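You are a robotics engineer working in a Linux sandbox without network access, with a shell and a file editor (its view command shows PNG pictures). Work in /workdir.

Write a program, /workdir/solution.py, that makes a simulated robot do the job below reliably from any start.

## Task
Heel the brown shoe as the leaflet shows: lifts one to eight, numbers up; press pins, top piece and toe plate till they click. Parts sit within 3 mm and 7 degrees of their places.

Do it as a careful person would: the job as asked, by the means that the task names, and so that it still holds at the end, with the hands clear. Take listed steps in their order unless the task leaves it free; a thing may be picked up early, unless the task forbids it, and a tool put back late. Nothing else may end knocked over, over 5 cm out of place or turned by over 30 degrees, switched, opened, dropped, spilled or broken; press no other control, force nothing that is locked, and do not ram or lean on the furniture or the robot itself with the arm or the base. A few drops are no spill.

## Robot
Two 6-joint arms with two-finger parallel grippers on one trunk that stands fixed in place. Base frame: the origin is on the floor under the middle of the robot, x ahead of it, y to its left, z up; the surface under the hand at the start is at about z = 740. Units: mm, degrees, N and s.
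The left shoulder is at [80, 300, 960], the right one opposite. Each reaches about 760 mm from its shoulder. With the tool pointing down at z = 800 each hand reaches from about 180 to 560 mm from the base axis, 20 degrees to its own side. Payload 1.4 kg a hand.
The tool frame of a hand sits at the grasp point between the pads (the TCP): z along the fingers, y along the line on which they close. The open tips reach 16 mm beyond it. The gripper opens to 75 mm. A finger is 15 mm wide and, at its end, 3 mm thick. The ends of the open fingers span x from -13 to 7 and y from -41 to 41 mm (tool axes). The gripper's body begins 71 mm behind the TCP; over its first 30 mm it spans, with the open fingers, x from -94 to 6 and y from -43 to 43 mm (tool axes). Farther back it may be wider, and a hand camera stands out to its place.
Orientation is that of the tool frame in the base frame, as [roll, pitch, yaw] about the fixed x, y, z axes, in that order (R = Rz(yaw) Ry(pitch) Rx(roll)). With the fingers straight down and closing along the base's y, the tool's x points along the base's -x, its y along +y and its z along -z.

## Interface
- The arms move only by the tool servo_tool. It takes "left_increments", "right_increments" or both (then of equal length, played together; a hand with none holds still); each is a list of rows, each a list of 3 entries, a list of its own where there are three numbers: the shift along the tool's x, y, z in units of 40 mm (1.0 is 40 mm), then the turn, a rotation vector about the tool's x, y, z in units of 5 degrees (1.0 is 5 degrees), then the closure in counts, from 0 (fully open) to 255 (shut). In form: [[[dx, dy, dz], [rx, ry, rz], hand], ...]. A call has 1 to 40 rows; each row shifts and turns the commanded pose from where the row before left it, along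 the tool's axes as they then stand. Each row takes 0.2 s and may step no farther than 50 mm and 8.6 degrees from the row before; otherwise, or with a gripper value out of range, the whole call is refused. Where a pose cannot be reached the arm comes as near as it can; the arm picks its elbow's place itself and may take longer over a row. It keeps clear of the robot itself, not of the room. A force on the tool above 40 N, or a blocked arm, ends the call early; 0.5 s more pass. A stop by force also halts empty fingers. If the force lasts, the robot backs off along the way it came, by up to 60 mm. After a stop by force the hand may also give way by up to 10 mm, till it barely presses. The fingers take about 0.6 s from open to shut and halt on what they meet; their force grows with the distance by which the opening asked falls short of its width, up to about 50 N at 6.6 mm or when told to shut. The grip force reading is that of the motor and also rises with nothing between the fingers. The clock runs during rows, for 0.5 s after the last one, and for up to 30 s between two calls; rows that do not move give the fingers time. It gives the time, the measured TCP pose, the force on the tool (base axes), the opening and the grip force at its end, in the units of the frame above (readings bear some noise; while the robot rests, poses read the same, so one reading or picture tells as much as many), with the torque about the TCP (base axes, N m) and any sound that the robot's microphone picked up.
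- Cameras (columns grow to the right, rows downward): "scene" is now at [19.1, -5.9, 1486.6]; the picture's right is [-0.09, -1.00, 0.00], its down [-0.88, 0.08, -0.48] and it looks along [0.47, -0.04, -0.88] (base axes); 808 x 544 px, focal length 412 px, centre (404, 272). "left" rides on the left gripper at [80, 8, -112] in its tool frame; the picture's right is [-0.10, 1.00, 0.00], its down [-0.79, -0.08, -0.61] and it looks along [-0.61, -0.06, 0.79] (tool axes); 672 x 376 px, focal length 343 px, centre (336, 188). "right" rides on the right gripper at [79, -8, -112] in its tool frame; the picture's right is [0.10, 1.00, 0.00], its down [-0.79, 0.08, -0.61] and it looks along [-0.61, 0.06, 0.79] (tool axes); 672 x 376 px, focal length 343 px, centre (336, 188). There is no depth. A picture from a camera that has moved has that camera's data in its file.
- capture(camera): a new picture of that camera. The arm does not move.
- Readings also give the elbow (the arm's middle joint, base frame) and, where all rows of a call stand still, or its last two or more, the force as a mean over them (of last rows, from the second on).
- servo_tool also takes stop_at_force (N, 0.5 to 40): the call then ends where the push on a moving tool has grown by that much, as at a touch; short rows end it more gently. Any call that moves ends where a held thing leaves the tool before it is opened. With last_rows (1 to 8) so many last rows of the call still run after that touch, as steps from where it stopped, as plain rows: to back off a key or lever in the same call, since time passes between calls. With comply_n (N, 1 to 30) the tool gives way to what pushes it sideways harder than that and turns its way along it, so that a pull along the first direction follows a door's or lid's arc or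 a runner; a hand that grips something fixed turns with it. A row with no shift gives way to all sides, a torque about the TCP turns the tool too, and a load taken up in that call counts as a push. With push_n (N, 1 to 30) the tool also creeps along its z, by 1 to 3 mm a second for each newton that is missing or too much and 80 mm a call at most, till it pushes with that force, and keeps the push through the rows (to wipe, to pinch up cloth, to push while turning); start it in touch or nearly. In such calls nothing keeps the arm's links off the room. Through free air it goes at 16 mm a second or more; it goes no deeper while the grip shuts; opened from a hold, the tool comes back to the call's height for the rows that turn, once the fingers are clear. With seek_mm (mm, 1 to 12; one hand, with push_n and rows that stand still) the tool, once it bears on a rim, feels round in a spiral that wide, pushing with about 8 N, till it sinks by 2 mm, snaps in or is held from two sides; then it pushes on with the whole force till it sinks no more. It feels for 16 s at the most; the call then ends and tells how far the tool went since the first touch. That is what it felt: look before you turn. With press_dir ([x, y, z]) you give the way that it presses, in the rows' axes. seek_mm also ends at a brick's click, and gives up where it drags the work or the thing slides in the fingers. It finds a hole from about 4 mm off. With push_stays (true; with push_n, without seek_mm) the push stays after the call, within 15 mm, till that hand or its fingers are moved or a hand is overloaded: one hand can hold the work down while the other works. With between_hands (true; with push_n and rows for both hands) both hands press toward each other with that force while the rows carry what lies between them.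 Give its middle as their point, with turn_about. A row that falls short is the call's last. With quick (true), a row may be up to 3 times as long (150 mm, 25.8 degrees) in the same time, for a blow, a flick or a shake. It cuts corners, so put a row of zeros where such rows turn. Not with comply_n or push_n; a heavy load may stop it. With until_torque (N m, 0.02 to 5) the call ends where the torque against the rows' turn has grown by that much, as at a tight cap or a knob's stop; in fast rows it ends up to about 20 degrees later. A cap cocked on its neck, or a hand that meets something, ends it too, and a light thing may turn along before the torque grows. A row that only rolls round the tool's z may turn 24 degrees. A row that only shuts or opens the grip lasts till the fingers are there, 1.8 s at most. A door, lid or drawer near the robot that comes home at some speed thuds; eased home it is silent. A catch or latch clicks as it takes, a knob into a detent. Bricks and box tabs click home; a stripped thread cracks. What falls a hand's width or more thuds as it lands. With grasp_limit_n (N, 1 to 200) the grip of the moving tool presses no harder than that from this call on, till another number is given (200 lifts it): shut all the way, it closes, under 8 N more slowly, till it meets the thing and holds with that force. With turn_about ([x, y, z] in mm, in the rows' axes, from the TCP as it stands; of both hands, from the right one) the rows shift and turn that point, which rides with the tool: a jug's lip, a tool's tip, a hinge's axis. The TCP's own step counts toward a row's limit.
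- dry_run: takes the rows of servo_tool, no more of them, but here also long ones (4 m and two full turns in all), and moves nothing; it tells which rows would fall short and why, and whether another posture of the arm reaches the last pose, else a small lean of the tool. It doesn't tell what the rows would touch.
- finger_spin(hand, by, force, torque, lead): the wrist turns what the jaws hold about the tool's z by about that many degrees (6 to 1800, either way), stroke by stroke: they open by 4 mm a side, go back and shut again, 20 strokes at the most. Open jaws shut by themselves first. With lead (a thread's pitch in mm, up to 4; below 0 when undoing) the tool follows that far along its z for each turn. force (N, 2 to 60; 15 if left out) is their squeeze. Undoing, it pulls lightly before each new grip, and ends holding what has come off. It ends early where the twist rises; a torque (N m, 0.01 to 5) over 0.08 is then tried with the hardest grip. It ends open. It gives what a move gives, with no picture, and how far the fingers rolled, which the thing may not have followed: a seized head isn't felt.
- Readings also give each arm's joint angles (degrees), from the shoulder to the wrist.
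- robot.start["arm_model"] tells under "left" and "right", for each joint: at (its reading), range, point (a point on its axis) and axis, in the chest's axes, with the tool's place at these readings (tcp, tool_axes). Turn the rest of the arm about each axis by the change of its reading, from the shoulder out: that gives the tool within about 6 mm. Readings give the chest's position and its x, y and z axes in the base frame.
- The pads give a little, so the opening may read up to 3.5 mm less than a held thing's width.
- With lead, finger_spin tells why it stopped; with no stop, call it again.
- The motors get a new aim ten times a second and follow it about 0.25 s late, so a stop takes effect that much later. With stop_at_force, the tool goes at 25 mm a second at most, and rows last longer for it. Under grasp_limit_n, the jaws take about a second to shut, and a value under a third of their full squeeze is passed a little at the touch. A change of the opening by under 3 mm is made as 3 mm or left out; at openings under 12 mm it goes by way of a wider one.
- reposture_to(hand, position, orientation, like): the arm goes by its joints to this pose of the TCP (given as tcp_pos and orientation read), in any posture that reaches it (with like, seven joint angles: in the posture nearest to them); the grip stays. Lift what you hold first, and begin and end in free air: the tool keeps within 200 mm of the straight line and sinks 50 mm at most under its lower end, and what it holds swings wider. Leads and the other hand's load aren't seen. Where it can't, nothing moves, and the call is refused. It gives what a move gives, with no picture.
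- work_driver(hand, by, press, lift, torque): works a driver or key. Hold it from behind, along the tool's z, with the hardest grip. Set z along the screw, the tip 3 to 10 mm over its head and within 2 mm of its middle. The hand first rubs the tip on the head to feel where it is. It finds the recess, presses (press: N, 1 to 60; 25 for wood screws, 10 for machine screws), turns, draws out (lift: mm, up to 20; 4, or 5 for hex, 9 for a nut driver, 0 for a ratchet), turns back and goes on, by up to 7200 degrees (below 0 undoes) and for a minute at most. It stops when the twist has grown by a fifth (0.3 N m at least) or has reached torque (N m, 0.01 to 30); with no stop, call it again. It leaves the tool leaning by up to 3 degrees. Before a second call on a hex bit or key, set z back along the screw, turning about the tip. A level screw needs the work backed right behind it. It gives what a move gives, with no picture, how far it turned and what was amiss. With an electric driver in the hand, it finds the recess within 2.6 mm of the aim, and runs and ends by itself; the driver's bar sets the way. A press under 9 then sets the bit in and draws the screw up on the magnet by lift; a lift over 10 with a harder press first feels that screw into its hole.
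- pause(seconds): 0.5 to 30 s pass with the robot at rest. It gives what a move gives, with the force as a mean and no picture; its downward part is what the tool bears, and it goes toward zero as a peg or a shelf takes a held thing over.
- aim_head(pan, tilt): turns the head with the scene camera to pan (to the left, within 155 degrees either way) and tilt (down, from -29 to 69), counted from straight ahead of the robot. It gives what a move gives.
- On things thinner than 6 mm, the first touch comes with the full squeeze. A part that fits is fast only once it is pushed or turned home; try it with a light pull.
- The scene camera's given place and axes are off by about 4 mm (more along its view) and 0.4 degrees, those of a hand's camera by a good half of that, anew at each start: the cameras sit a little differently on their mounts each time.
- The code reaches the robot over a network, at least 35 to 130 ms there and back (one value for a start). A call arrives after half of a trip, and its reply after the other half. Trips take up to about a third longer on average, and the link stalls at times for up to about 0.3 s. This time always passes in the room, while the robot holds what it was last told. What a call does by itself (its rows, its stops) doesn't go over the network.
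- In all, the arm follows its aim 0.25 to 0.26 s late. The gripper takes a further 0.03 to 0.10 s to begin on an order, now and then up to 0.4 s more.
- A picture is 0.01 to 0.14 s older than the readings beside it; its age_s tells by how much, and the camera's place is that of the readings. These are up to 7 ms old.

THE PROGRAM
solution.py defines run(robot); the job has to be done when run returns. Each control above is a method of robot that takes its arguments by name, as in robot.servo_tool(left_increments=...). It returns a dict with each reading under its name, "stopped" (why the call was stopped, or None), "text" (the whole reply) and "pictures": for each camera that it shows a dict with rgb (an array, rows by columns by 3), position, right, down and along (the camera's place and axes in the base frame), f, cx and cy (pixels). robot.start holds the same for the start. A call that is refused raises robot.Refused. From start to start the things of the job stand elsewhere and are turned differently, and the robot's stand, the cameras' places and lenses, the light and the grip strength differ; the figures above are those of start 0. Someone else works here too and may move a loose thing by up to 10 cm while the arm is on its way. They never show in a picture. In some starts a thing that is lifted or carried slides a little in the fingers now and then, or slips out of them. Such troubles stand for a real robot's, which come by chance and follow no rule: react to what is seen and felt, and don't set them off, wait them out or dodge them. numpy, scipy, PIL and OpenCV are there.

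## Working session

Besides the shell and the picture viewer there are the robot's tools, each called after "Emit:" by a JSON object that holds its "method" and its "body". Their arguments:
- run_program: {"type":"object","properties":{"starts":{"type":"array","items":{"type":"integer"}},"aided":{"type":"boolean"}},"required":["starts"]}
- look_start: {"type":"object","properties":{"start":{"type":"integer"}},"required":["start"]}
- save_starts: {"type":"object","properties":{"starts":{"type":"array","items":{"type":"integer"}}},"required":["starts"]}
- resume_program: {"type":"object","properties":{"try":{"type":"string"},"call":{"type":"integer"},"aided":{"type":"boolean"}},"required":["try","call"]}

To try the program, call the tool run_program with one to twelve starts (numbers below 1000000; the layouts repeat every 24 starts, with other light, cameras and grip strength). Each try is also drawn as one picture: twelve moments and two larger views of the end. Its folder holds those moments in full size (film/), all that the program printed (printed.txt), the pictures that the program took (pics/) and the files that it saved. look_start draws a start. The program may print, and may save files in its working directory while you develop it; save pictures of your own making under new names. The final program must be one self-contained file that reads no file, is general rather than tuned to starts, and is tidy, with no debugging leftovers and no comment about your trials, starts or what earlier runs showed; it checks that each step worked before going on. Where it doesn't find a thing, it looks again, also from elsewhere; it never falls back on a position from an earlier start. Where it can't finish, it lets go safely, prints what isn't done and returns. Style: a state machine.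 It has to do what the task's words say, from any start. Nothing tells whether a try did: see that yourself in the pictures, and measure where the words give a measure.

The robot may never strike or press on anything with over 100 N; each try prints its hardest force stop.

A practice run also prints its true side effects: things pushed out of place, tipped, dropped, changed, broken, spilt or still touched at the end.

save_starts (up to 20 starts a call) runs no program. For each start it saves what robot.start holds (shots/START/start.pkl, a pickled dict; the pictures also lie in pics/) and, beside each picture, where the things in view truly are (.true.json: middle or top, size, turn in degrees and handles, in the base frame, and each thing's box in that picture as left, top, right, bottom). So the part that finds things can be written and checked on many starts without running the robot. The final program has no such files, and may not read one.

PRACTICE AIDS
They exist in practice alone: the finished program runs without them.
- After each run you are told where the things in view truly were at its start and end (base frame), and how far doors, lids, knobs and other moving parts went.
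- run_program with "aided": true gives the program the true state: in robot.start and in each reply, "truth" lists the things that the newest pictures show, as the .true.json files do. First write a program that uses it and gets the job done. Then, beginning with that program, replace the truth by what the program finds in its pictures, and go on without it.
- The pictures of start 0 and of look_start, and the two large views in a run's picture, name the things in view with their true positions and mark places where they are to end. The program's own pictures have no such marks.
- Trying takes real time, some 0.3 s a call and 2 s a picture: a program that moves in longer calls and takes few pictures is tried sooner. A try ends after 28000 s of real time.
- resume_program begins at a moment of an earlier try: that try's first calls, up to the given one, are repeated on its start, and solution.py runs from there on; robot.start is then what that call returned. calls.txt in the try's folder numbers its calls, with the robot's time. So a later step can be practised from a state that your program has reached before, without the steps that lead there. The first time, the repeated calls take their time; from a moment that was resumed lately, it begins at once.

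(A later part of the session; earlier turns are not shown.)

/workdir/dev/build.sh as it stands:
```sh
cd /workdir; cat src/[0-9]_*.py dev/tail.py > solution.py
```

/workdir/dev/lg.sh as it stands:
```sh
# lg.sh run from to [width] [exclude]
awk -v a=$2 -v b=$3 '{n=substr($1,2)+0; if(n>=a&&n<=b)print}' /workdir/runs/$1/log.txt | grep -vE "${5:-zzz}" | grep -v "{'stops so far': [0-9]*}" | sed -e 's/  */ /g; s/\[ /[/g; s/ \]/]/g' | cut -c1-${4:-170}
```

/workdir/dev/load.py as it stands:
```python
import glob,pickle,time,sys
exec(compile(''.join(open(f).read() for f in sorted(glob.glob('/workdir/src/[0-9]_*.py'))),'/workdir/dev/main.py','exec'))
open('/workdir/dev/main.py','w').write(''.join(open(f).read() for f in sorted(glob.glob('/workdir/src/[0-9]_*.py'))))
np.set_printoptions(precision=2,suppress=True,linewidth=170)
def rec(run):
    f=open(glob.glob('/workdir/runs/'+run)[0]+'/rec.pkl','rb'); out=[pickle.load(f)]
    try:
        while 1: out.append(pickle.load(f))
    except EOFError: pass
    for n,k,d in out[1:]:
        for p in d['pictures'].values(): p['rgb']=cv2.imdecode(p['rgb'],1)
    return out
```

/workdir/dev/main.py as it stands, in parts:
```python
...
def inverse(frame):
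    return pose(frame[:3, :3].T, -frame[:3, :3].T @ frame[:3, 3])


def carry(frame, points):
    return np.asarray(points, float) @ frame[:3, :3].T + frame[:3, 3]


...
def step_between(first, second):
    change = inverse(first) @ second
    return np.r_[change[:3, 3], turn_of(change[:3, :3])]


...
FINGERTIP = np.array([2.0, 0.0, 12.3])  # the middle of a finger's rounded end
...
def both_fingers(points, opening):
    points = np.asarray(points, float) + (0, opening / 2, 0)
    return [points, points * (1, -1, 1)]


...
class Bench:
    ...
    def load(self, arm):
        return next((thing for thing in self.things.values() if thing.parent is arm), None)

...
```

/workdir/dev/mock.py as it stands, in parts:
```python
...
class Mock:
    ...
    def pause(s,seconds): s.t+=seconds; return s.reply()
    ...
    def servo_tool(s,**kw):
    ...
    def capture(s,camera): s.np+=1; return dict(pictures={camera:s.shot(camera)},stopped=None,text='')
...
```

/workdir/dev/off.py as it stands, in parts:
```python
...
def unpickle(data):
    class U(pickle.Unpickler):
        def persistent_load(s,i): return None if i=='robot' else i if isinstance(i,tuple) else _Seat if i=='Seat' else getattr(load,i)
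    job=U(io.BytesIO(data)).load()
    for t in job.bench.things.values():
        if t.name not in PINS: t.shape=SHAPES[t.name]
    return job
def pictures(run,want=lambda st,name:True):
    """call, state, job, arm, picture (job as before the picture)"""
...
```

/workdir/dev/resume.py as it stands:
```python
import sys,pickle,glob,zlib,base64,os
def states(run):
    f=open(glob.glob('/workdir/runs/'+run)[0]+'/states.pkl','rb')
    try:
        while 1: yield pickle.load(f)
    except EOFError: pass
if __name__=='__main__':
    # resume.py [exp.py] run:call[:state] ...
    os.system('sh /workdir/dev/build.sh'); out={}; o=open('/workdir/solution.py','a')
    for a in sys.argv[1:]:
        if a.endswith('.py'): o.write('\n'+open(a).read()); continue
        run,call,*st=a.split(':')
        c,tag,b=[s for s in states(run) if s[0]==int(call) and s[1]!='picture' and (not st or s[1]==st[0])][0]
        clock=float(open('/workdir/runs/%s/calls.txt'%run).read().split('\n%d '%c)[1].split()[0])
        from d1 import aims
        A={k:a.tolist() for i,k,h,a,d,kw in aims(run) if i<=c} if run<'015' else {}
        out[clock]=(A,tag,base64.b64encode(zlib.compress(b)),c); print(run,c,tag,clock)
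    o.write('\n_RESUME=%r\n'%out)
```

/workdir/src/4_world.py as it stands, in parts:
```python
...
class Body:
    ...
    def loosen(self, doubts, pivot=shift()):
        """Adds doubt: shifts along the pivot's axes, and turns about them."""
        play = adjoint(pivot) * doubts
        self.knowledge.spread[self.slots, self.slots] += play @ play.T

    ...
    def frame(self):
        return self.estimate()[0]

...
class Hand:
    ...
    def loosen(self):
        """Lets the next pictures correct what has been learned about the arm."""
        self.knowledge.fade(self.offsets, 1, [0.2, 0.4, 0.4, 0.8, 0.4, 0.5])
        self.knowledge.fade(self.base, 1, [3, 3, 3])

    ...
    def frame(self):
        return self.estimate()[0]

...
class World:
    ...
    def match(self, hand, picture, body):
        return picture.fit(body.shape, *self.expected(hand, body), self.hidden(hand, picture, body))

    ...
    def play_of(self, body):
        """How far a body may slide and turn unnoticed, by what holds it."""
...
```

View /workdir/runs/036_start155/film.png

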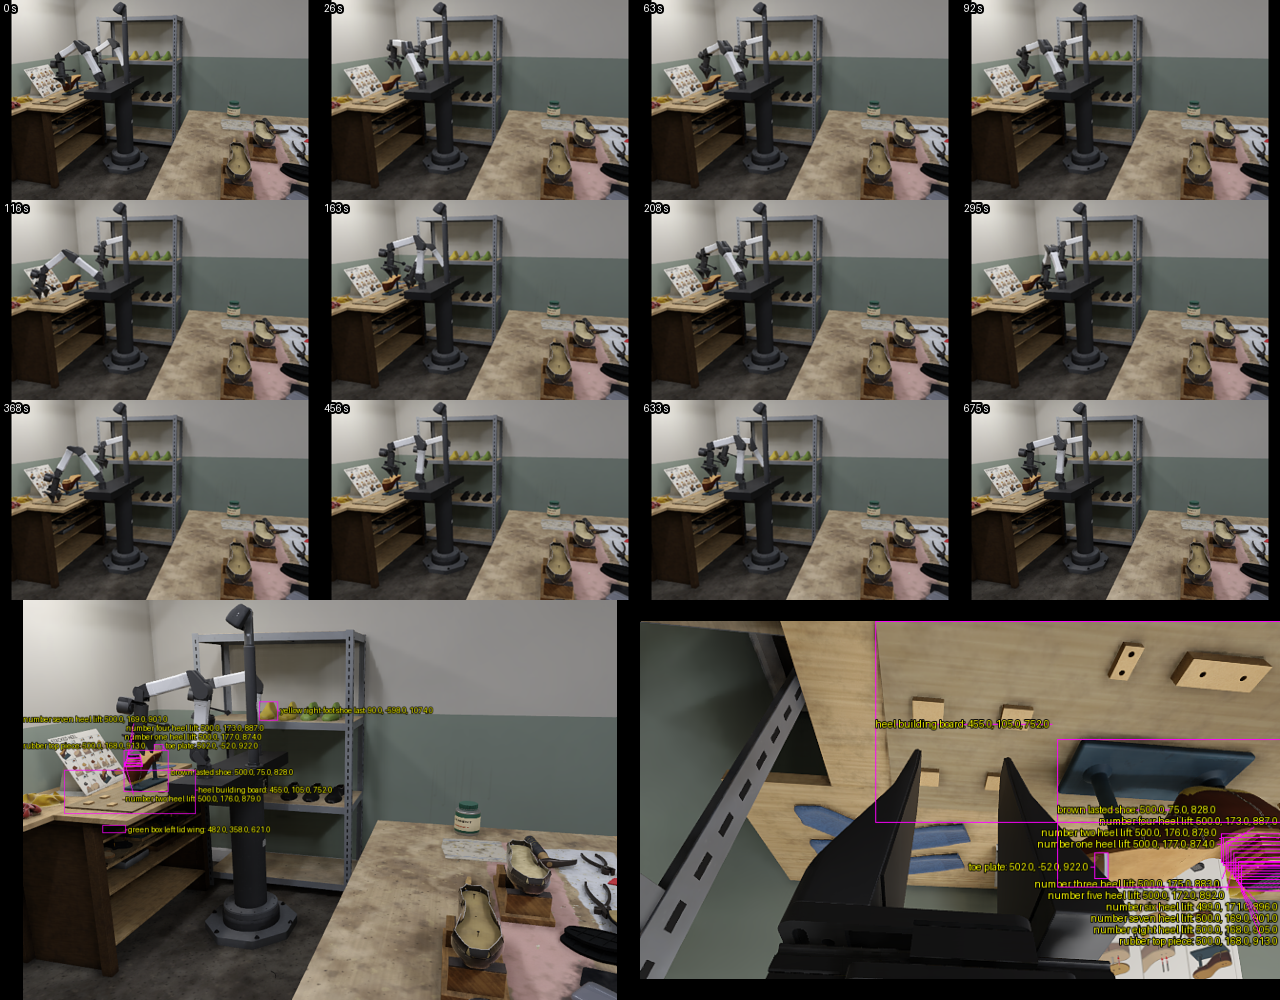

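```bash
cd /workdir; sh dev/lg.sh 036_start155 364 430 200; ls runs/036_start155/o3[6-9]*.jpg runs/036_start155/o4*.jpg | xargs -n1 basename | tr '\n' ' '; cat dev/sh.py
```

```text
[364 564] look l shoe:1.00/0.48[0.5 -0.8 -0. 0. 0. -0.1] L8:0.92/0.25 top piece:1.00/1.00[-0. 0.4 0.2 0.1 -0.2 0.6]
[364 564] sits top piece [-0.01 0.3 0.07 0.14 -0.17 0.63]
[365 564] look l shoe:1.00/0.48[0. -0.1 -0.2 0.1 0. -0.] L8:0.83/0.23 top piece:1.00/1.00[-0. 0. 0. -0. -0. 0.]
[365 564] tops [-0.7 0.3 -0.7 0.5]
[365 564] == REACH toe plate 
[365 564] plan toe plate right tilt 25 yaw 2 z 762.4 to shoe [44. 31. 116. 15. 105. 38.] [30. 45. 55. 59. 101. 27.]
[368 572] settle [0, 1, 2, 3, 4, 5] [44. 28. 115. 20. 105. 38.] dq [0.02 0.2 -0.14 -0.16 0.08 -0.03] dp [0.85 0.66 -0.52]
[369 572] look r toe plate:0.77/1.00[-1.3 0.2 0.5 0.1 -0. -0.9] block:0.95/0.97
[370 575] settle [2, 3, 4, 5] [44. 31. 117. 15. 105. 38.] dq [-0.04 0.1 0.14 -0.36 -0.29 -0.17] dp [-0.31 0.43 -1.01]
[371 575] look r toe plate:0.78/1.00[0.2 0.6 0.5 -0.1 -0. -0.3] block:0.96/0.89
[371 575] lined up [0.4 -0.1 -0.19 -0.29 -0.14 -0.35] -0.9
[372 581] grip 28.1 [-4.8 0.91 -2.22]
[373 582] swing 8.0 [8.58 156.5 -138.96 -0.93 -1.24 0.88] [2.8 3.9 -3.5]
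[373 582] opening 13.8
[373 582] == OFFER toe plate 
[374 587] settle [0, 1, 2, 3, 4, 5] [30. 46. 48. 66. 101. 27.] dq [0.06 0.09 0.36 -0.38 0.01 0.13] dp [0.06 0.73 -2.25]
[374 587] XX offer toe plate the toe plate has slipped out of the fingers
[374 587] == RECOVER toe plate the toe plate has slipped out of the fingers
[378 591] swing 12.0 [-0.6 -0.3 -1.6]
[380 592] look r shoe:0.95/0.30[-0.2 1.4 -0.3 0. 0.1 0.2]
[380 592] found toe plate [589.3 169.34 906.83] 122.3 lean 33 
[380 592] == REACH toe plate 
[380 592] XX reach toe plate the toe plate is out of reach
[380 592] == RECOVER toe plate the toe plate is out of reach
[382 600] swing 12.0 [3.3 2.6 1.8]
[385 605] look l 
[387 608] look l shoe:0.96/0.39[1. -1.2 1.4 -0.2 0.1 0.1] L8:0.95/0.23 top piece:1.00/1.00
[389 611] look l shoe:0.85/0.68[-1.5 0.5 -1. 0.2 0. -0.2] top piece:0.77/0.89
[391 614] look l shoe:1.00/0.11[1.6 0.2 -0.1 0. -0.1 0.] top piece:1.00/0.67
[393 618] look l 
[396 622] look r 
[398 626] look r block:0.94/1.00
[400 630] look r shoe:0.83/0.63[-2.7 -2.1 -1.6 0.1 0.2 -0.3] top piece:0.98/1.00
[402 633] look r shoe:0.96/0.71[0.6 0.6 0.5 0. -0.1 0.] top piece:0.98/1.00
[404 636] look r shoe:0.77/0.66[0.1 0.4 0.2 0.1 -0.1 0.] top piece:0.98/1.00
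[406 639] look r block:0.94/0.86
[408 643] look r block:0.89/1.00
[411 649] look l shoe:0.71/0.43[0.1 0.2 -2.3 0.2 -0.2 0.] ~L8:0.94/0.17 top piece:0.79/0.92
[413 652] look l block:0.95/1.00 ~shoe:1.00/0.06[-0. 0.1 -0.2 0. -0. -0.]
[415 656] look l shoe:0.88/0.57[0.6 -0.4 -0.3 -0. 0. 0.1] top piece:0.87/1.00
[417 659] look l shoe:0.93/0.68[0. -0.5 -0.1 -0.1 0.2 0.1] top piece:0.97/1.00
[419 662] look l shoe:0.79/0.60[0. 0.1 -0.8 0.1 0. 0.1] top piece:1.00/0.63
[421 665] look l block:0.99/1.00 shoe:1.00/0.17[-0. 0.3 -0.8 0.1 0. 0.]
[423 668] look l block:0.96/1.00
[423 668] XX locate toe plate the toe plate is nowhere to be seen
[423 668] == RECOVER toe plate the toe plate is nowhere to be seen
[425 673] swing 12.0 [0. 0.3 -2.6]
[425 673] == LEAVE toe plate 
[426 675] real time 1531
o360.jpg o364.jpg o365.jpg o369.jpg o371.jpg o380.jpg o385.jpg o387.jpg o389.jpg o391.jpg o393.jpg o396.jpg o398.jpg o400.jpg o402.jpg o404.jpg o406.jpg o408.jpg o411.jpg o413.jpg o415.jpg o417.jpg o419.jpg o421.jpg o423.jpg import sys,cv2,glob,numpy as np,os
# sh.py run ids [cols scale x0 x1 y0 y1 gamma]; an id may be run:id
ids=sys.argv[2].split(','); a=[float(x) for x in sys.argv[3:]]; a+=[2,.5,0,1344,0,578,1][len(a):]; cols=int(a[0]); x0,x1,y0,y1=map(int,a[2:6])
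I=[]; run=sys.argv[1]
for i in ids:
    if ':' in i: run,i=i.split(':')
    d=run if run[0]=='/' else glob.glob('/workdir/runs/'+run)[0]
    f=min(glob.glob(d+'/o*.jpg'),key=lambda f:abs(int(os.path.basename(f)[1:-4])-int(i)+.1))
    im=cv2.resize(cv2.imread(f)[y0:y1,x0:x1],None,fx=a[1],fy=a[1],interpolation=cv2.INTER_AREA); im=((im/255.)**a[6]*255).astype(np.uint8); cv2.putText(im,os.path.basename(f)[1:-4],(3,16),0,.55,(0,255,255),2); I.append(im)
while len(I)%cols: I.append(I[0]*0)
cv2.imwrite('/workdir/v/s.png',np.vstack([np.hstack(I[i:i+cols]) for i in range(0,len(I),cols)]))
```

```bash
cd /workdir; python dev/sh.py 036_start155 369,371,380,402,404,417 2 0.55
```

```text
(no output)
```

View /workdir/v/s.png

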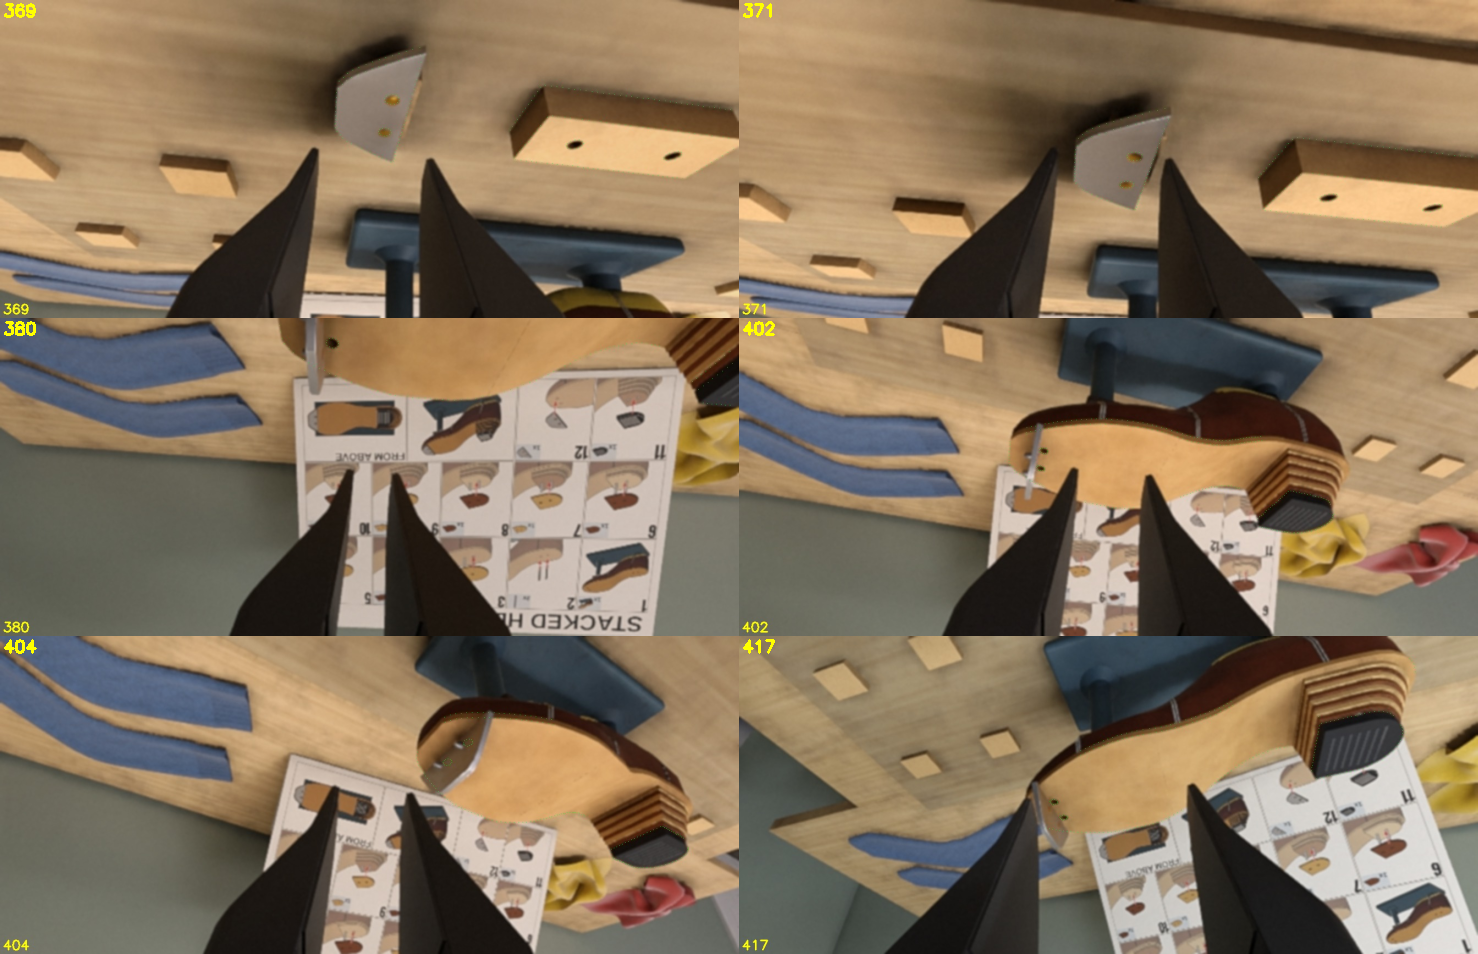

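```bash
cd /workdir; cat dev/off.py; cat > dev/m1.py <<'EOF'
import pickle,sys,glob
def recs(run):
    f=open(glob.glob('/workdir/runs/%s/*rec*'%run)[0],'rb')
    while True:
        try: yield pickle.load(f)
        except EOFError: return
if __name__=='__main__':
    a,b=int(sys.argv[2]),int(sys.argv[3])
    for i,(n,kw,e) in enumerate(recs(sys.argv[1])):
        if a<=i<=b: print(i,n,str(kw)[:200],'\n   ',{k:v for k,v in e.items() if k.startswith(sys.argv[4]) and 'elbow' not in k and 'angles' not in k or k in('clock','heard','stopped')})
EOF
ls runs/036_start155 | grep -v jpg; for r in runs/03[356]_*; do echo -n "${r##*/} "; awk '/== REACH toe plate/{f=1} f&&/grip |opening|lined up/{printf "%s %s | ", $3,($3=="lined"?"":$4)} /== OFFER toe plate/{exit}' $r/log.txt; echo; done
```

```text
"""offline: jobs and pictures of a run"""
import sys,io; sys.path.insert(0,'/workdir/dev')
import load
from load import *
from resume import states
class _Seat(Seat):
    def __new__(c,*a): return Seat(*a[:3])
def unpickle(data):
    class U(pickle.Unpickler):
        def persistent_load(s,i): return None if i=='robot' else i if isinstance(i,tuple) else _Seat if i=='Seat' else getattr(load,i)
    job=U(io.BytesIO(data)).load()
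    for t in job.bench.things.values():
        if t.name not in PINS: t.shape=SHAPES[t.name]
    return job
def pictures(run,want=lambda st,name:True):
    """call, state, job, arm, picture (job as before the picture)"""
    f=open('/workdir/runs/'+run+'/rec.pkl','rb'); R=[pickle.load(f)]
    try:
        while 1: R.append(pickle.load(f))
    except EOFError: pass
    st=None; c0=None
    for c,tag,b in states(run):
        if c0 is None: c0=c
        if tag!='picture': st=tag; continue
        job=unpickle(b)
        if not want(st,job.part.name if job.part else '') or c-c0>=len(R): continue
        n,kw,d=R[c-c0]; shot=dict(d['pictures'][kw['camera']]); shot['rgb']=cv2.imdecode(shot['rgb'],1); job.truth=d.get('truth'); job.shot=shot
        yield c,st,job,job.bench.arms[kw['camera']=='right'],Picture(shot)
calls.txt
film
film.png
log.txt
pics
printed.txt
rec.pkl
solution.py
states.pkl
033_start100 lined  | grip 27.8 | opening 27.8 | 
033_start102 lined  | grip 30.1 | grip 27.8 | opening 27.8 | 
033_start104 lined  | grip 30.1 | grip 30.1 | grip 27.9 | opening 27.9 | 
033_start106 lined  | grip 30.2 | grip 30.0 | grip 27.8 | opening 27.8 | 
033_start107 lined  | grip 30.0 | grip 27.9 | opening 27.9 | 
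033_start108 lined  | grip 27.8 | opening 27.8 | 
033_start110 lined  | grip 27.9 | opening 27.9 | 
033_start114 lined  | grip 30.1 | grip 28.0 | opening 28.0 | 
033_start115 lined  | grip 28.0 | opening 28.0 | 
033_start97 lined  | grip 30.0 | grip 27.9 | opening 27.9 | 
033_start98 lined  | grip 30.0 | grip 27.7 | opening 27.7 | 
033_start99 
035_start120 lined  | grip 27.8 | opening 27.8 | 
035_start125 lined  | grip 29.9 | grip 29.9 | grip 29.9 | grip 27.8 | opening 27.8 | 
035_start127 lined  | grip 27.8 | opening 27.8 | 
035_start129 lined  | grip 27.9 | opening 27.9 | 
035_start133 lined  | grip 29.8 | grip 27.8 | opening 27.8 | 
035_start135 lined  | grip 29.4 | grip 30.1 | grip 27.8 | opening 27.8 | 
035_start136 lined  | grip 29.5 | grip 27.8 | opening 27.8 | 
035_start137 lined  | grip 30.0 | grip 28.0 | opening 28.0 | 
035_start140 lined  | grip 30.0 | grip 30.0 | grip 28.1 | opening 28.1 | 
035_start141 lined  | grip 30.0 | grip 27.7 | opening 27.7 | 
035_start142 lined  | grip 30.1 | grip 27.9 | opening 27.9 | 
035_start145 lined  | grip 30.2 | grip 27.8 | opening 27.8 | 
036_start146 lined  | grip 30.1 | grip 30.1 | grip 27.9 | opening 27.9 | 
036_start147 lined  | grip 30.0 | grip 27.8 | opening 27.8 | 
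036_start148 lined  | grip 27.9 | opening 27.9 | 
036_start149 lined  | grip 30.2 | grip 27.8 | opening 27.8 | 
036_start150 lined  | grip 27.8 | opening 27.8 | 
036_start151 lined  | grip 28.1 | opening 28.1 | 
036_start152 lined  | grip 30.0 | grip 28.1 | opening 28.1 | 
036_start154 lined  | grip 30.1 | grip 30.1 | grip 27.8 | opening 27.8 | 
036_start155 lined  | grip 28.1 | opening 13.8 | 
036_start156 lined  | grip 30.0 | grip 27.9 | opening 27.9 | 
036_start158 lined  | grip 27.8 | opening 27.8 | 
036_start163 lined  | grip 30.2 | grip 30.2 | grip 27.9 | opening 27.9 | 
```

```bash
cd /workdir/dev; cat > m2.py <<'EOF'
from off import *
runs=sorted(d.split('/')[-1] for r in sys.argv[1:] for d in glob.glob('/workdir/runs/%s_*'%r))
for run in runs:
    out=[]; k=0
    for c,tag,b in list(states(run))[-45:]:
        if tag!='picture': st=tag
        job=unpickle(b)
        p=job.part
        if p.name!='toe plate': continue
        arm=job.arm
        if tag=='grasp' or (tag=='picture' and p.parent is arm):
            k+=1
            if k in(1,3,4):
                T=inverse(p.frame)@arm.frame
                a,b2=[carry(T,x) for x in both_fingers(FINGERTIP,28)]
                out.append('y %.1f z %.1f %.1f'%(a[1],*([a[2],b2[2]] if a[0]<b2[0] else [b2[2],a[2]])))
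    print(run,arm.name[0],' | '.join(out),flush=True)
EOF
python m2.py 033 035 036; cd ..; python dev/m1.py 036_start155 370 373 right | cut -c1-420
```

```text
033_start100 r y -0.1 z -0.0 -0.1 | y -0.1 z -0.2 -0.4 | y -0.2 z -0.2 -0.5
033_start102 r y 0.4 z -0.6 -0.7 | y -0.7 z 0.3 0.4 | y -0.8 z 0.3 0.3
033_start104 r y 1.1 z -1.5 -1.9 | y 0.1 z -0.0 -0.6 | y 0.1 z 0.0 -0.7
033_start106 r y 0.0 z -0.8 -0.6 | y -0.4 z 0.4 0.4 | y -0.3 z 0.4 0.5
033_start107 r y 0.6 z -0.9 -1.0 | y -0.2 z -0.1 -0.1 | y -0.3 z -0.1 -0.1
033_start108 r y -0.5 z 0.0 -0.2 | y -0.3 z 1.4 1.3 | y -0.5 z 1.4 1.3
033_start110 r y -0.1 z -0.3 -0.2 | y 0.3 z -0.1 -0.4 | y 0.4 z -0.0 -0.4
033_start114 r y 2.6 z -0.8 -1.2 | y -0.4 z 0.2 0.1 | y -0.2 z 0.4 0.2
033_start115 r y -0.9 z -0.1 -0.2 | y -1.1 z 0.7 0.1 | y -0.9 z 0.9 0.2
033_start97 r y 2.1 z -0.9 -1.2 | y -1.3 z 0.1 0.1 | y -1.4 z 0.0 -0.1
033_start98 r y 0.1 z -0.7 -0.7 | y -0.3 z 0.6 0.5 | y -0.1 z 0.8 0.6
033_start99 r 
035_start120 r y 0.7 z -0.4 -0.5 | y 1.1 z -0.1 -0.4 | y 1.2 z 0.0 -0.4
035_start125 r y 0.2 z -0.5 -0.4 | y -0.4 z 2.0 1.9 | y -0.6 z 1.9 1.9
035_start127 r y 0.5 z -0.6 -0.8 | y 0.5 z -0.8 0.4 | y 0.7 z -1.0 0.4
035_start129 r y -0.6 z -0.3 -0.5 | y -0.1 z 0.2 -0.2 | y -0.1 z 0.3 -0.2
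035_start133 r y -1.1 z -0.6 -0.6 | y -1.2 z 1.2 1.1 | y -1.3 z 1.0 1.0
035_start135 r y 0.5 z -0.1 0.0 | y -0.5 z 0.5 1.3 | y -0.4 z 0.5 1.3
035_start136 r y 0.2 z -0.9 -0.9 | y -2.0 z 0.5 0.4 | y -2.1 z 0.6 0.4
035_start137 r y 0.8 z -0.4 -0.1 | y -0.7 z 0.5 0.3 | y -1.0 z 0.4 0.2
035_start140 r y -0.0 z 0.1 0.3 | y -0.6 z 1.4 1.0 | y -0.7 z 1.5 1.1
035_start141 r y 1.0 z -0.3 -0.5 | y -0.0 z 1.5 1.2 | y -0.1 z 1.5 1.2
035_start142 r y 0.5 z -0.3 -0.4 | y -0.7 z 1.2 0.9 | y -0.7 z 1.3 0.9
035_start145 r y 2.2 z -1.8 -2.0 | y -0.0 z -0.2 0.0 | y -0.1 z -0.4 -0.1
036_start146 r y -0.7 z -0.9 -0.9 | y -0.3 z 0.5 0.2 | y -0.4 z 0.5 0.2
036_start147 r y 0.3 z -0.6 -0.5 | y -0.7 z 0.8 0.5 | y -0.7 z 0.9 0.6
036_start148 r y 0.2 z 0.2 0.4 | y -0.1 z 0.0 -0.2 | y -0.1 z 0.0 -0.3
036_start149 r y -0.2 z 0.2 0.1 | y -0.1 z 0.4 0.6 | y -0.2 z 0.3 0.6
036_start150 r y 0.4 z 0.1 -0.0 | y 0.1 z 0.1 0.2 | y 0.1 z 0.1 0.2
036_start151 r y 0.2 z 0.2 -0.0 | y 0.7 z -0.9 0.1 | y 0.7 z -1.1 0.1
036_start152 r y 2.2 z -1.8 -2.2 | y -0.4 z -0.0 -0.8 | y -0.4 z 0.1 -1.0
036_start154 r y -0.3 z -0.4 -0.5 | y -1.6 z 0.5 0.5 | y -1.7 z 0.5 0.5
036_start155 r y 0.9 z -1.3 -1.3
036_start156 r y -0.6 z -0.7 -0.7 | y -0.7 z 0.3 0.6 | y -0.7 z 0.3 0.6
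036_start158 r y -0.8 z 0.2 0.1 | y -0.9 z 0.1 -0.2 | y -0.9 z 0.2 -0.2
036_start163 r y 0.8 z -0.3 -0.4 | y -0.4 z 1.2 0.5 | y -0.4 z 1.3 0.5Traceback (most recent call last):
  File "/workdir/dev/m1.py", line 9, in <module>
    for i,(n,kw,e) in enumerate(recs(sys.argv[1])):
          ^^^^^^^^
ValueError: too many values to unpack (expected 3)
```

```bash
cd /workdir/dev; cat > m3.py <<'EOF'
from off import *
runs=sorted(d.split('/')[-1] for r in sys.argv[2:] for d in glob.glob('/workdir/runs/%s*'%r))[int(sys.argv[1])::2]
for run in runs:
    out=[]; sh=[]
    for c,st,job,arm,pic in pictures(run,lambda st,n:st=='reach' and 'pin' not in n):
        p=job.part; w=job.bench.world
        m=w.match(arm,pic,p)
        if p.name=='toe plate' and m: sh.append('%.2f z%.1f'%(m.share,p.frame[2,3]))
        if not m or m.share>0.88 or m.share<0.6: continue
        p.loosen(0.6*w.play_of(p)); m2=w.match(arm,pic,p); d=step_between(m.frame,m2.frame)
        out.append('%d %s %.2f>%.2f[%.1f %.1f %.1f]'%(c,p.name.replace('lift ','L').replace(' piece',''),m.share,m2.share,*d[:3]))
    print(run[-3:],sh[-1:],'; '.join(out),flush=True)
EOF
(timeout 550 python m3.py 0 035 036 > /tmp/k0.txt 2>&1 &) ; timeout 550 python m3.py 1 035 036 > /tmp/k1.txt 2>&1; sleep 8; cat /tmp/k0.txt /tmp/k1.txt | cut -c1-330; cd ..; python dev/sh.py 036_start155 369,371 2 2.2 540 850 60 400
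```

```text
120 ['0.83 z762.8'] 122 L2 0.85>0.86[-0.1 -0.1 -0.1]; 341 toe plate 0.85>0.88[0.0 0.0 -0.0]; 345 toe plate 0.83>0.84[-0.0 -0.1 -0.1]; 346 toe plate 0.85>0.90[-0.0 0.7 0.3]; 348 toe plate 0.83>0.84[-0.0 0.5 0.4]
127 ['0.85 z762.5'] 120 L2 0.88>0.90[0.0 0.0 0.1]; 147 L3 0.85>0.85[-0.0 -0.1 -0.0]; 313 L8 0.88>0.89[-0.0 -0.0 -0.0]; 325 L8 0.88>0.90[0.0 0.1 0.1]; 412 toe plate 0.85>0.86[0.0 0.0 -0.1]
133 ['0.80 z762.5'] 378 L8 0.87>0.88[-0.0 -0.1 -0.0]; 427 toe plate 0.87>0.87[-0.0 0.5 0.4]; 430 toe plate 0.80>0.86[0.0 0.6 0.4]
136 ['0.89 z761.8'] 116 L2 0.87>0.90[-0.0 -0.2 -0.1]; 119 L2 0.88>0.88[-0.0 -0.2 -0.1]; 385 toe plate 0.86>0.91[-0.0 0.4 0.3]
140 ['0.79 z761.6'] 186 L2 0.84>0.86[0.0 0.0 0.0]; 249 L4 0.86>0.88[0.0 0.1 0.1]; 251 L4 0.84>0.96[0.1 0.0 0.1]; 303 L6 0.85>0.86[-0.1 -0.3 -0.1]; 339 L7 0.85>0.85[0.0 0.1 0.0]; 341 L7 0.80>0.75[0.0 -0.1 0.0]; 343 L7 0.82>0.83[0.0 -0.0 0.1]; 389 L8 0.84>0.92[0.1 0.2 0.2]; 459 toe plate 0.86>0.86[-0.0 0.3 0.2]; 463 toe plate 0.79
142 ['0.86 z763.9'] 82 L1 0.84>0.88[-0.0 -0.2 -0.1]; 180 L5 0.87>0.89[-0.0 -0.1 -0.1]; 197 L6 0.84>0.85[-0.0 -0.2 -0.1]; 199 L6 0.82>0.83[-0.0 -0.1 -0.1]; 358 toe plate 0.85>0.84[-0.0 0.2 0.2]; 361 toe plate 0.86>0.86[0.0 -0.0 -0.0]
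146 ['0.85 z761.5'] 105 L2 0.86>0.86[0.0 0.0 0.0]; 380 toe plate 0.87>0.86[-0.0 0.5 0.3]; 382 toe plate 0.85>0.87[-0.0 0.3 0.2]
148 ['0.87 z762.0'] 90 L1 0.88>0.93[-0.1 -0.5 -0.2]; 138 L3 0.84>0.89[-0.0 -0.3 -0.1]; 205 L5 0.84>0.84[0.0 -0.1 -0.1]; 338 toe plate 0.87>0.89[0.0 0.9 0.8]; 340 toe plate 0.87>0.85[0.0 0.5 0.3]
150 ['0.85 z762.2'] 105 L2 0.83>0.84[0.0 -0.1 -0.1]; 327 top 0.86>0.86[-0.0 0.0 -0.0]; 398 toe plate 0.85>0.88[0.0 -0.1 -0.1]
152 ['0.79 z762.9'] 114 L2 0.88>0.88[0.0 -0.0 -0.0]; 334 top 0.87>0.87[0.0 0.0 0.0]; 367 toe plate 0.84>0.86[-0.0 0.2 0.2]; 369 toe plate 0.79>0.85[0.0 0.4 0.4]
155 ['0.78 z762.2'] 109 L2 0.83>0.84[-0.0 -0.1 -0.1]; 111 L2 0.84>0.84[0.0 0.1 0.1]; 334 top 0.84>0.84[0.0 -0.0 -0.0]; 369 toe plate 0.77>0.85[0.0 0.9 0.7]; 371 toe plate 0.78>0.83[-0.1 0.5 0.2]
158 ['0.86 z763.4'] 115 L2 0.81>0.85[-0.0 -0.1 -0.1]; 313 toe plate 0.86>0.84[-0.0 0.0 -0.0]; 316 toe plate 0.83>0.83[0.0 -0.1 -0.1]; 317 toe plate 0.84>0.85[0.0 0.1 0.0]; 319 toe plate 0.86>0.85[-0.0 0.0 0.0]
125 ['0.84 z762.1'] 125 L2 0.83>0.83[-0.0 -0.1 -0.1]; 139 L2 0.82>0.83[0.0 0.0 0.0]; 143 L2 0.82>0.82[-0.0 -0.1 -0.0]; 145 L2 0.83>0.82[0.0 0.1 0.1]; 191 L4 0.87>0.88[0.0 0.1 0.1]; 208 L4 0.87>0.87[0.0 0.0 0.0]; 236 L5 0.86>0.85[0.0 0.1 0.0]; 237 L5 0.85>0.85[-0.0 -0.0 -0.0]; 238 L5 0.83>0.84[-0.0 -0.1 -0.1]; 294 L7 0.87>0.87[-0
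129 ['0.83 z762.2'] 118 L2 0.88>0.90[-0.0 -0.0 -0.0]; 392 toe plate 0.83>0.84[0.1 0.3 0.2]
135 ['0.85 z761.8'] 243 L6 0.86>0.89[-0.0 -0.1 -0.1]; 316 L8 0.86>0.85[-0.0 0.1 0.0]; 408 toe plate 0.81>0.84[-0.1 0.8 0.6]; 411 toe plate 0.85>0.86[-0.1 1.2 0.7]
137 ['0.83 z762.1'] 403 toe plate 0.83>0.85[-0.0 0.4 0.3]
141 ['0.85 z762.7'] 113 L2 0.83>0.83[-0.0 0.0 0.0]; 342 toe plate 0.85>0.90[-0.0 0.3 0.2]
145 ['0.74 z761.7'] 110 L2 0.83>0.84[0.0 0.0 0.0]; 123 L2 0.88>0.90[-0.0 0.0 0.0]; 377 top 0.87>0.83[0.1 0.4 0.3]; 380 top 0.83>0.86[0.1 0.4 0.5]; 381 top 0.87>0.89[0.1 0.4 0.5]; 382 top 0.83>0.86[0.1 0.4 0.4]; 383 top 0.86>0.87[0.1 0.5 0.5]; 408 toe plate 0.82>0.84[-0.0 0.1 0.2]; 412 toe plate 0.74>0.79[0.0 0.6 0.6]
147 ['0.90 z761.7'] 
149 ['0.80 z761.8'] 91 L1 0.88>0.89[-0.0 -0.1 -0.0]; 93 L1 0.88>0.88[0.0 0.0 -0.0]; 127 L2 0.81>0.81[0.0 0.0 0.0]; 129 L2 0.79>0.81[0.0 -0.1 -0.0]; 195 L4 0.84>0.85[0.0 0.1 0.0]; 198 L4 0.82>0.81[0.0 0.1 0.1]; 221 L5 0.85>0.85[-0.1 -0.2 -0.1]; 222 L5 0.84>0.87[-0.0 0.0 0.0]; 241 L6 0.85>0.86[-0.0 0.0 0.0]; 283 L7 0.85>0.85[-0.0 
151 ['0.87 z762.4'] 107 L2 0.86>0.89[-0.0 -0.2 -0.1]; 307 L8 0.87>0.90[0.0 0.2 0.1]; 378 toe plate 0.87>0.89[-0.0 0.3 0.2]; 381 toe plate 0.87>0.87[0.0 -0.3 -0.2]
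154 ['0.88 z762.6'] 86 L1 0.82>0.85[-0.2 -0.4 -0.2]; 180 L5 0.87>0.87[0.0 0.0 0.0]; 239 L6 0.88>0.89[-0.0 -0.1 -0.1]; 241 L6 0.80>0.81[-0.0 -0.2 -0.1]; 346 toe plate 0.85>0.83[-0.0 0.6 0.5]
156 ['0.73 z762.1'] 118 L2 0.87>0.88[-0.0 -0.1 -0.1]; 131 L2 0.85>0.86[0.0 0.1 0.1]; 133 L2 0.83>0.93[0.1 0.0 0.1]; 284 L8 0.87>0.88[-0.0 -0.1 -0.0]; 286 L8 0.85>0.87[-0.0 0.2 0.0]; 287 L8 0.85>0.86[0.0 0.1 0.0]; 338 toe plate 0.81>0.82[-0.0 0.4 0.2]; 341 toe plate 0.73>0.87[-0.0 0.6 0.4]
163 ['0.85 z762.4'] 122 L2 0.87>0.88[0.0 0.1 0.0]; 143 L3 0.84>0.86[-0.0 0.3 0.1]; 184 L5 0.83>0.85[-0.0 -0.3 -0.1]; 187 L5 0.76>0.78[-0.1 0.3 0.1]; 305 toe plate 0.80>0.87[-0.0 0.9 0.9]; 307 toe plate 0.85>0.88[-0.1 0.9 0.7]
```

View /workdir/v/s.png

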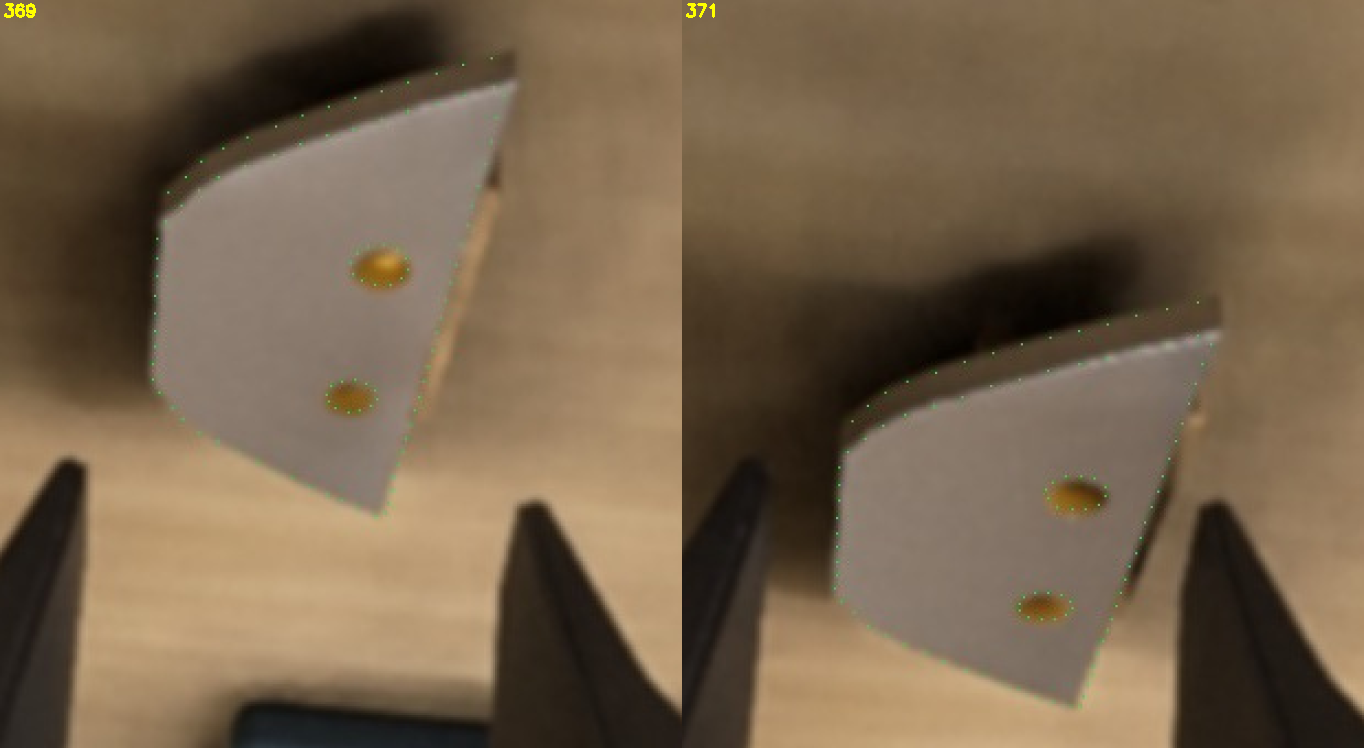

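```bash
cd /workdir; sed -i 's/for i,(n,kw,e) in enumerate(recs(sys.argv\[1\])):/for i,(n,kw,e) in enumerate(list(recs(sys.argv[1]))[1:],1):/' dev/m1.py; python dev/m1.py 036_start155 370 374 right | cut -c1-420; echo; grep -n "== REACH toe" -A12 runs/036_start151/log.txt | cut -c1-170; cat dev/resume.py | head -40; cat runs/036_start155/printed.txt | head
```

```text
370 servo_tool {'right_increments': [[[-0.08, 0.05500000000000001, 0.1925], [0.188, -0.094, 0.198], 114], [[0.5225, -0.1875, 0.27749999999999997], [-0.11399999999999999, 0.396, -0.374], 114], [[-0.3375, 0.1399999999 
    {'stopped': None, 'clock': 574.9, 'right_tcp_pos': [342.2, -52.6, 769.8], 'right_orientation': [-179.0, 22.5, -176.7], 'right_force': [-3.7, -4.3, 1.5], 'right_ft_torque': [0.07, 0.03, 0.01], 'right_opening': 41.0, 'right_finger_force': 0.2, "right joints allow a turn about the tool's z of": [80.0, -160.0]}
371 capture {'camera': 'right'} 
    {'stopped': None}
372 servo_tool {'right_increments': [[[0.0, 0.0, -0.0], [-0.0, 0.0, 0.0], 255]], 'grasp_limit_n': 20} 
    {'stopped': None, 'clock': 580.6, 'right_tcp_pos': [342.1, -50.0, 768.9], 'right_orientation': [-179.8, 22.3, -177.5], 'right_force': [-2.3, -0.9, 0.8], 'right_mean force': [-2.11, -1.41, 0.65], 'right_ft_torque': [0.08, -0.13, -0.08], 'right_opening': 28.1, 'right_finger_force': 16.6, "right joints allow a turn about the tool's z of": [80.0, -160.0]}
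373 servo_tool {'right_increments': [[[-0.225, 0.185, -0.2225], [-0.414, -0.26, 0.236], 255], [[-0.045, 0.02, -0.0475], [-0.048, -0.057999999999999996, 0.02], 255], [[-0.045, 0.0225, -0.045], [-0.046, -0.05799999999 
    {'stopped': None, 'clock': 582.4, 'right_tcp_pos': [346.0, -47.7, 778.4], 'right_orientation': [179.4, 23.4, -178.0], 'right_force': [2.8, 3.9, -3.5], 'right_ft_torque': [-0.08, 0.08, -0.04], 'right_opening': 13.8, 'right_finger_force': 0.1, "right joints allow a turn about the tool's z of": [80.0, -160.0]}
374 servo_tool {'right_increments': [[[-0.0375, -0.0875, -0.2475], [0.18, 0.15, -0.034], 255], [[-0.15, 0.0025, -0.34750000000000003], [-0.0, 0.0, -0.0], 255], [[-0.47000000000000003, 0.185, -0.5775], [-0.55, -0.674 
    {'stopped': None, 'clock': 587.2, 'right_tcp_pos': [501.3, -55.7, 944.0], 'right_orientation': [-179.9, 22.5, -178.6], 'right_force': [-4.1, -3.0, -2.2], 'right_ft_torque': [0.04, -0.05, 0.01], 'right_opening': 3.5, 'right_finger_force': 24.4, "right joints allow a turn about the tool's z of": [90.0, -150.0]}

453:[374 600] == REACH toe plate 
454-[374 600] plan toe plate right tilt 25 yaw 2 z 762.7 to shoe [ 28.  26. 125.   5. 102.  22.] [19. 42. 60. 52. 98. 14.]
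455-[377 610]   settle [0, 1, 2, 3, 4, 5] [ 28.  21. 124.  10. 102.  22.] dq [-0.01 -0.23  0.02  0.03 -0.19 -0.02] dp [0.11 0.59 1.2 ]
456-[378 610] look r toe plate:0.87/1.00[-0.5  0.8  0.5  0.2 -0.1 -0.5] block:0.85/1.00
457-[379 612]   settle [2, 3, 4, 5] [ 28.  25. 126.   5. 102.  22.] dq [ 0.16  0.11 -0.06  0.17 -0.01 -0.  ] dp [-0.98  0.69 -0.59]
458-[380 615]   settle [3, 4, 5] [ 28.  25. 126.   5. 102.  22.] dq [-0.06  0.02 -0.1   0.24 -0.12 -0.04] dp [-0.26 -0.21 -0.01]
459-[381 615] look r toe plate:0.87/1.00[ 0.3  0.2 -0.3  0.1 -0.  -0.1] block:0.90/0.91
460-[381 615] lined up [ 0.4  -0.56 -0.18  0.33 -0.2  -0.26] 0.5
461-[382 616] grip 28.1 [-6.15 -0.44  0.48]
462-[383 618] swing 8.0 [   7.96  156.03 -139.66   -1.17   -0.21    0.93] [ 0.5  1.  -1.6]
463-[383 618] opening 28.1
464-[383 618] == OFFER toe plate 
465-[384 622]   settle [0, 1, 2, 3, 4, 5] [19. 42. 53. 59. 98. 14.] dq [ 0.06 -0.01 -0.45  0.32 -0.06 -0.  ] dp [0.03 0.81 2.18]
import sys,pickle,glob,zlib,base64,os
def states(run):
    f=open(glob.glob('/workdir/runs/'+run)[0]+'/states.pkl','rb')
    try:
        while 1: yield pickle.load(f)
    except EOFError: pass
if __name__=='__main__':
    # resume.py [exp.py] run:call[:state] ...
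    os.system('sh /workdir/dev/build.sh'); out={}; o=open('/workdir/solution.py','a')
    for a in sys.argv[1:]:
        if a.endswith('.py'): o.write('\n'+open(a).read()); continue
        run,call,*st=a.split(':')
        c,tag,b=[s for s in states(run) if s[0]==int(call) and s[1]!='picture' and (not st or s[1]==st[0])][0]
        clock=float(open('/workdir/runs/%s/calls.txt'%run).read().split('\n%d '%c)[1].split()[0])
        from d1 import aims
        A={k:a.tolist() for i,k,h,a,d,kw in aims(run) if i<=c} if run<'015' else {}
        out[clock]=(A,tag,base64.b64encode(zlib.compress(b)),c); print(run,c,tag,clock)
    o.write('\n_RESUME=%r\n'%out)
Stopped: the toe plate is nowhere to be seen. Not done: toe plate.
```

```bash
cd /workdir; cp -r src bak/src_036; python - <<'EOF'
import sys; sys.path.insert(0,'dev')
from m1 import recs
R=list(recs('036_start155'))
rows=R[373][1]['right_increments']; print(rows)
open('solution.py','w').write('''
import numpy as np
def run(robot):
    def show(tag,r=None):
        c=robot.capture(camera='right')
        t=[t for t in c.get('truth',[]) if t['name']=='toe plate']
        print(tag, r and (r['clock'],r['right_tcp_pos'],r['right_opening'],r['right_finger_force']), t and (t[0]['centre'],t[0]['yaw'],t[0]['tilt']))
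    show('start',robot.start)
    rows=%r
    for row in [[[x/3 for x in rows[0][0]],[x/3 for x in rows[0][1]],255]]*3+rows[1:]:
        show('row',robot.servo_tool(right_increments=[row]))
    for i in range(3): show('wait',robot.pause(seconds=1))
'''%rows)
EOF
```

```text
[[[-0.225, 0.185, -0.2225], [-0.414, -0.26, 0.236], 255], [[-0.045, 0.02, -0.0475], [-0.048, -0.057999999999999996, 0.02], 255], [[-0.045, 0.0225, -0.045], [-0.046, -0.057999999999999996, 0.02], 255]]
```

Emit:
{"method": "resume_program", "body": {"try": "036_start155", "call": 372, "aided": true}}

```text
start 155: the program ran to its end; ended at 590 s after 17 calls; force stops 0; side effects: heel toe is still touched; picture: runs/037_start155/film.png
truly, at the start (base frame, mm): number one heel lift middle [540.0, 455.0, 760.0], turned -90.0 degrees; number two heel lift middle [425.0, -131.0, 760.0], turned -90.0 degrees; number three heel lift middle [425.0, 347.0, 760.0], turned -90.0 degrees; number four heel lift middle [540.0, -239.0, 760.0], turned -90.0 degrees; number five heel lift middle [540.0, 345.0, 760.0], turned -90.0 degrees; number six heel lift middle [425.0, 448.0, 760.0], turned -90.0 degrees; number seven heel lift middle [425.0, -243.0, 760.0], turned -90.0 degrees; number eight heel lift middle [540.0, -139.0, 760.0], turned -90.0 degrees; rubber top piece middle [345.0, 180.0, 762.0], turned -90.0 degrees; brown lasted shoe middle [500.0, 75.0, 828.0], turned -90.0 degrees; heel building board middle [455.0, 105.0, 752.0], turned -90.0 degrees; green box left lid wing middle [482.0, 358.0, 621.0], turned to 0.0 degrees (shut 90.0, open 0.0); green box lid middle [600.0, 355.0, 621.0], turned to 0.0 degrees (shut 90.0, open 0.0); blue sock middle [706.0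, -319.0, 743.0], its own corners (two of the hem, then the upper outer ends) [[647.0, -461.0, 745.0], [777.0, -329.0, 744.0], [722.0, -155.0, 745.0], [664.0, -177.0, 748.0]], the middle of its top edge [693.0, -339.0, 743.0], 100% lying open; right-foot sandal sole middle [555.0, 310.0, 524.0], turned 90.0 degrees; left-foot cork footbed middle [555.0, -232.0, 514.0], turned 90.0 degrees
truly, at the end (base frame, mm): number one heel lift middle [500.0, 177.0, 874.0], turned -91.0 degrees; number two heel lift middle [500.0, 176.0, 879.0], turned -91.0 degrees; number three heel lift middle [500.0, 175.0, 883.0], turned -90.0 degrees; number four heel lift middle [500.0, 173.0, 887.0], turned -90.0 degrees; number five heel lift middle [500.0, 172.0, 892.0], turned -89.0 degrees; number six heel lift middle [499.0, 171.0, 896.0], turned -89.0 degrees; number seven heel lift middle [500.0, 169.0, 901.0], turned -90.0 degrees; rubber top piece middle [500.0, 168.0, 913.0], turned -90.0 degrees; toe plate middle [347.0, -42.0, 773.0], turned -107.0 degrees; heel building board middle [455.0, 105.0, 752.0], turned -90.0 degrees; brown lasted shoe middle [500.0, 75.0, 828.0], turned -90.0 degrees; left-foot sandal sole middle [555.0, -100.0, 524.0], turned 90.0 degrees; sandal jig middle [565.0, 105.0, 519.0], turned 90.0 degrees; left-foot cork footbed middle [555.0, -232.0, 514.0], turned 90.0 degrees; green box left lid wing middle [482.0, 358.0, 621.0], turned to 0.0 degrees (shut 90.0, open 0.0); sandal making board middle [600.0, 105.0, 504.0], turned 90.0 degrees
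truly, parts that move: green box left lid wing turns from 90 (shut) to 0 (open) degrees: 0 at the start, 0 to 0 on the way, 0 at the end; green box lid turns from 90 (shut) to 0 (open) degrees: 0 at the start, 0 to 0 on the way, 0 at the end
start (580.6, [342.2, -50.1, 769.0], 28.1, 16.4) ([344.0, -45.0, 762.0], -90.0, 19)
row (581.4, [342.2, -49.9, 769.2], 28.1, 16.2) ([344.0, -45.0, 762.0], -90.0, 19)
row (582.2, [341.7, -49.3, 769.5], 28.1, 16.1) ([344.0, -45.0, 762.0], -90.0, 19)
row (583.1, [341.9, -49.5, 769.5], 28.1, 15.8) ([344.0, -45.0, 762.0], -90.0, 19)
row (583.9, [342.1, -49.5, 769.5], 28.1, 16.1) ([344.0, -45.0, 762.0], -90.0, 19)
row (585.2, [345.7, -47.2, 777.9], 15.4, 0.0) ([347.0, -43.0, 770.0], -88.0, 59)
wait (586.8, [346.5, -45.7, 778.1], 3.5, 25.0) ([347.0, -43.0, 773.0], -108.0, 88)
wait (588.4, [346.3, -45.5, 778.2], 3.5, 23.2) ([347.0, -43.0, 773.0], -107.0, 88)
wait (590.0, [346.4, -45.4, 778.3], 3.5, 23.5) ([347.0, -42.0, 773.0], -107.0, 88)
```

```bash
cd /workdir; cat > solution.py <<'EOF'
import numpy as np
def run(robot):
    def show(tag,r=None):
        c=robot.capture(camera='right')
        t=[t for t in c.get('truth',[]) if t['name']=='toe plate']
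        print(tag, r and (r['clock'],r['right_tcp_pos'],r['right_opening'],r['right_finger_force']), t and (t[0]['centre'],t[0]['yaw'],t[0]['tilt']))
    def grip(w,**k): show('grip %s %s'%(w,k),robot.servo_tool(right_increments=[[[0,0,0],[0,0,0],int(round(255*(1-w/75)))]],**k))
    for w in (32,30,29.5,29,28.5,28,27):
        grip(w); grip(41)
    for n in (4,7,12,20):
        grip(0,grasp_limit_n=n); grip(41)
EOF
```

```text
(no output)
```

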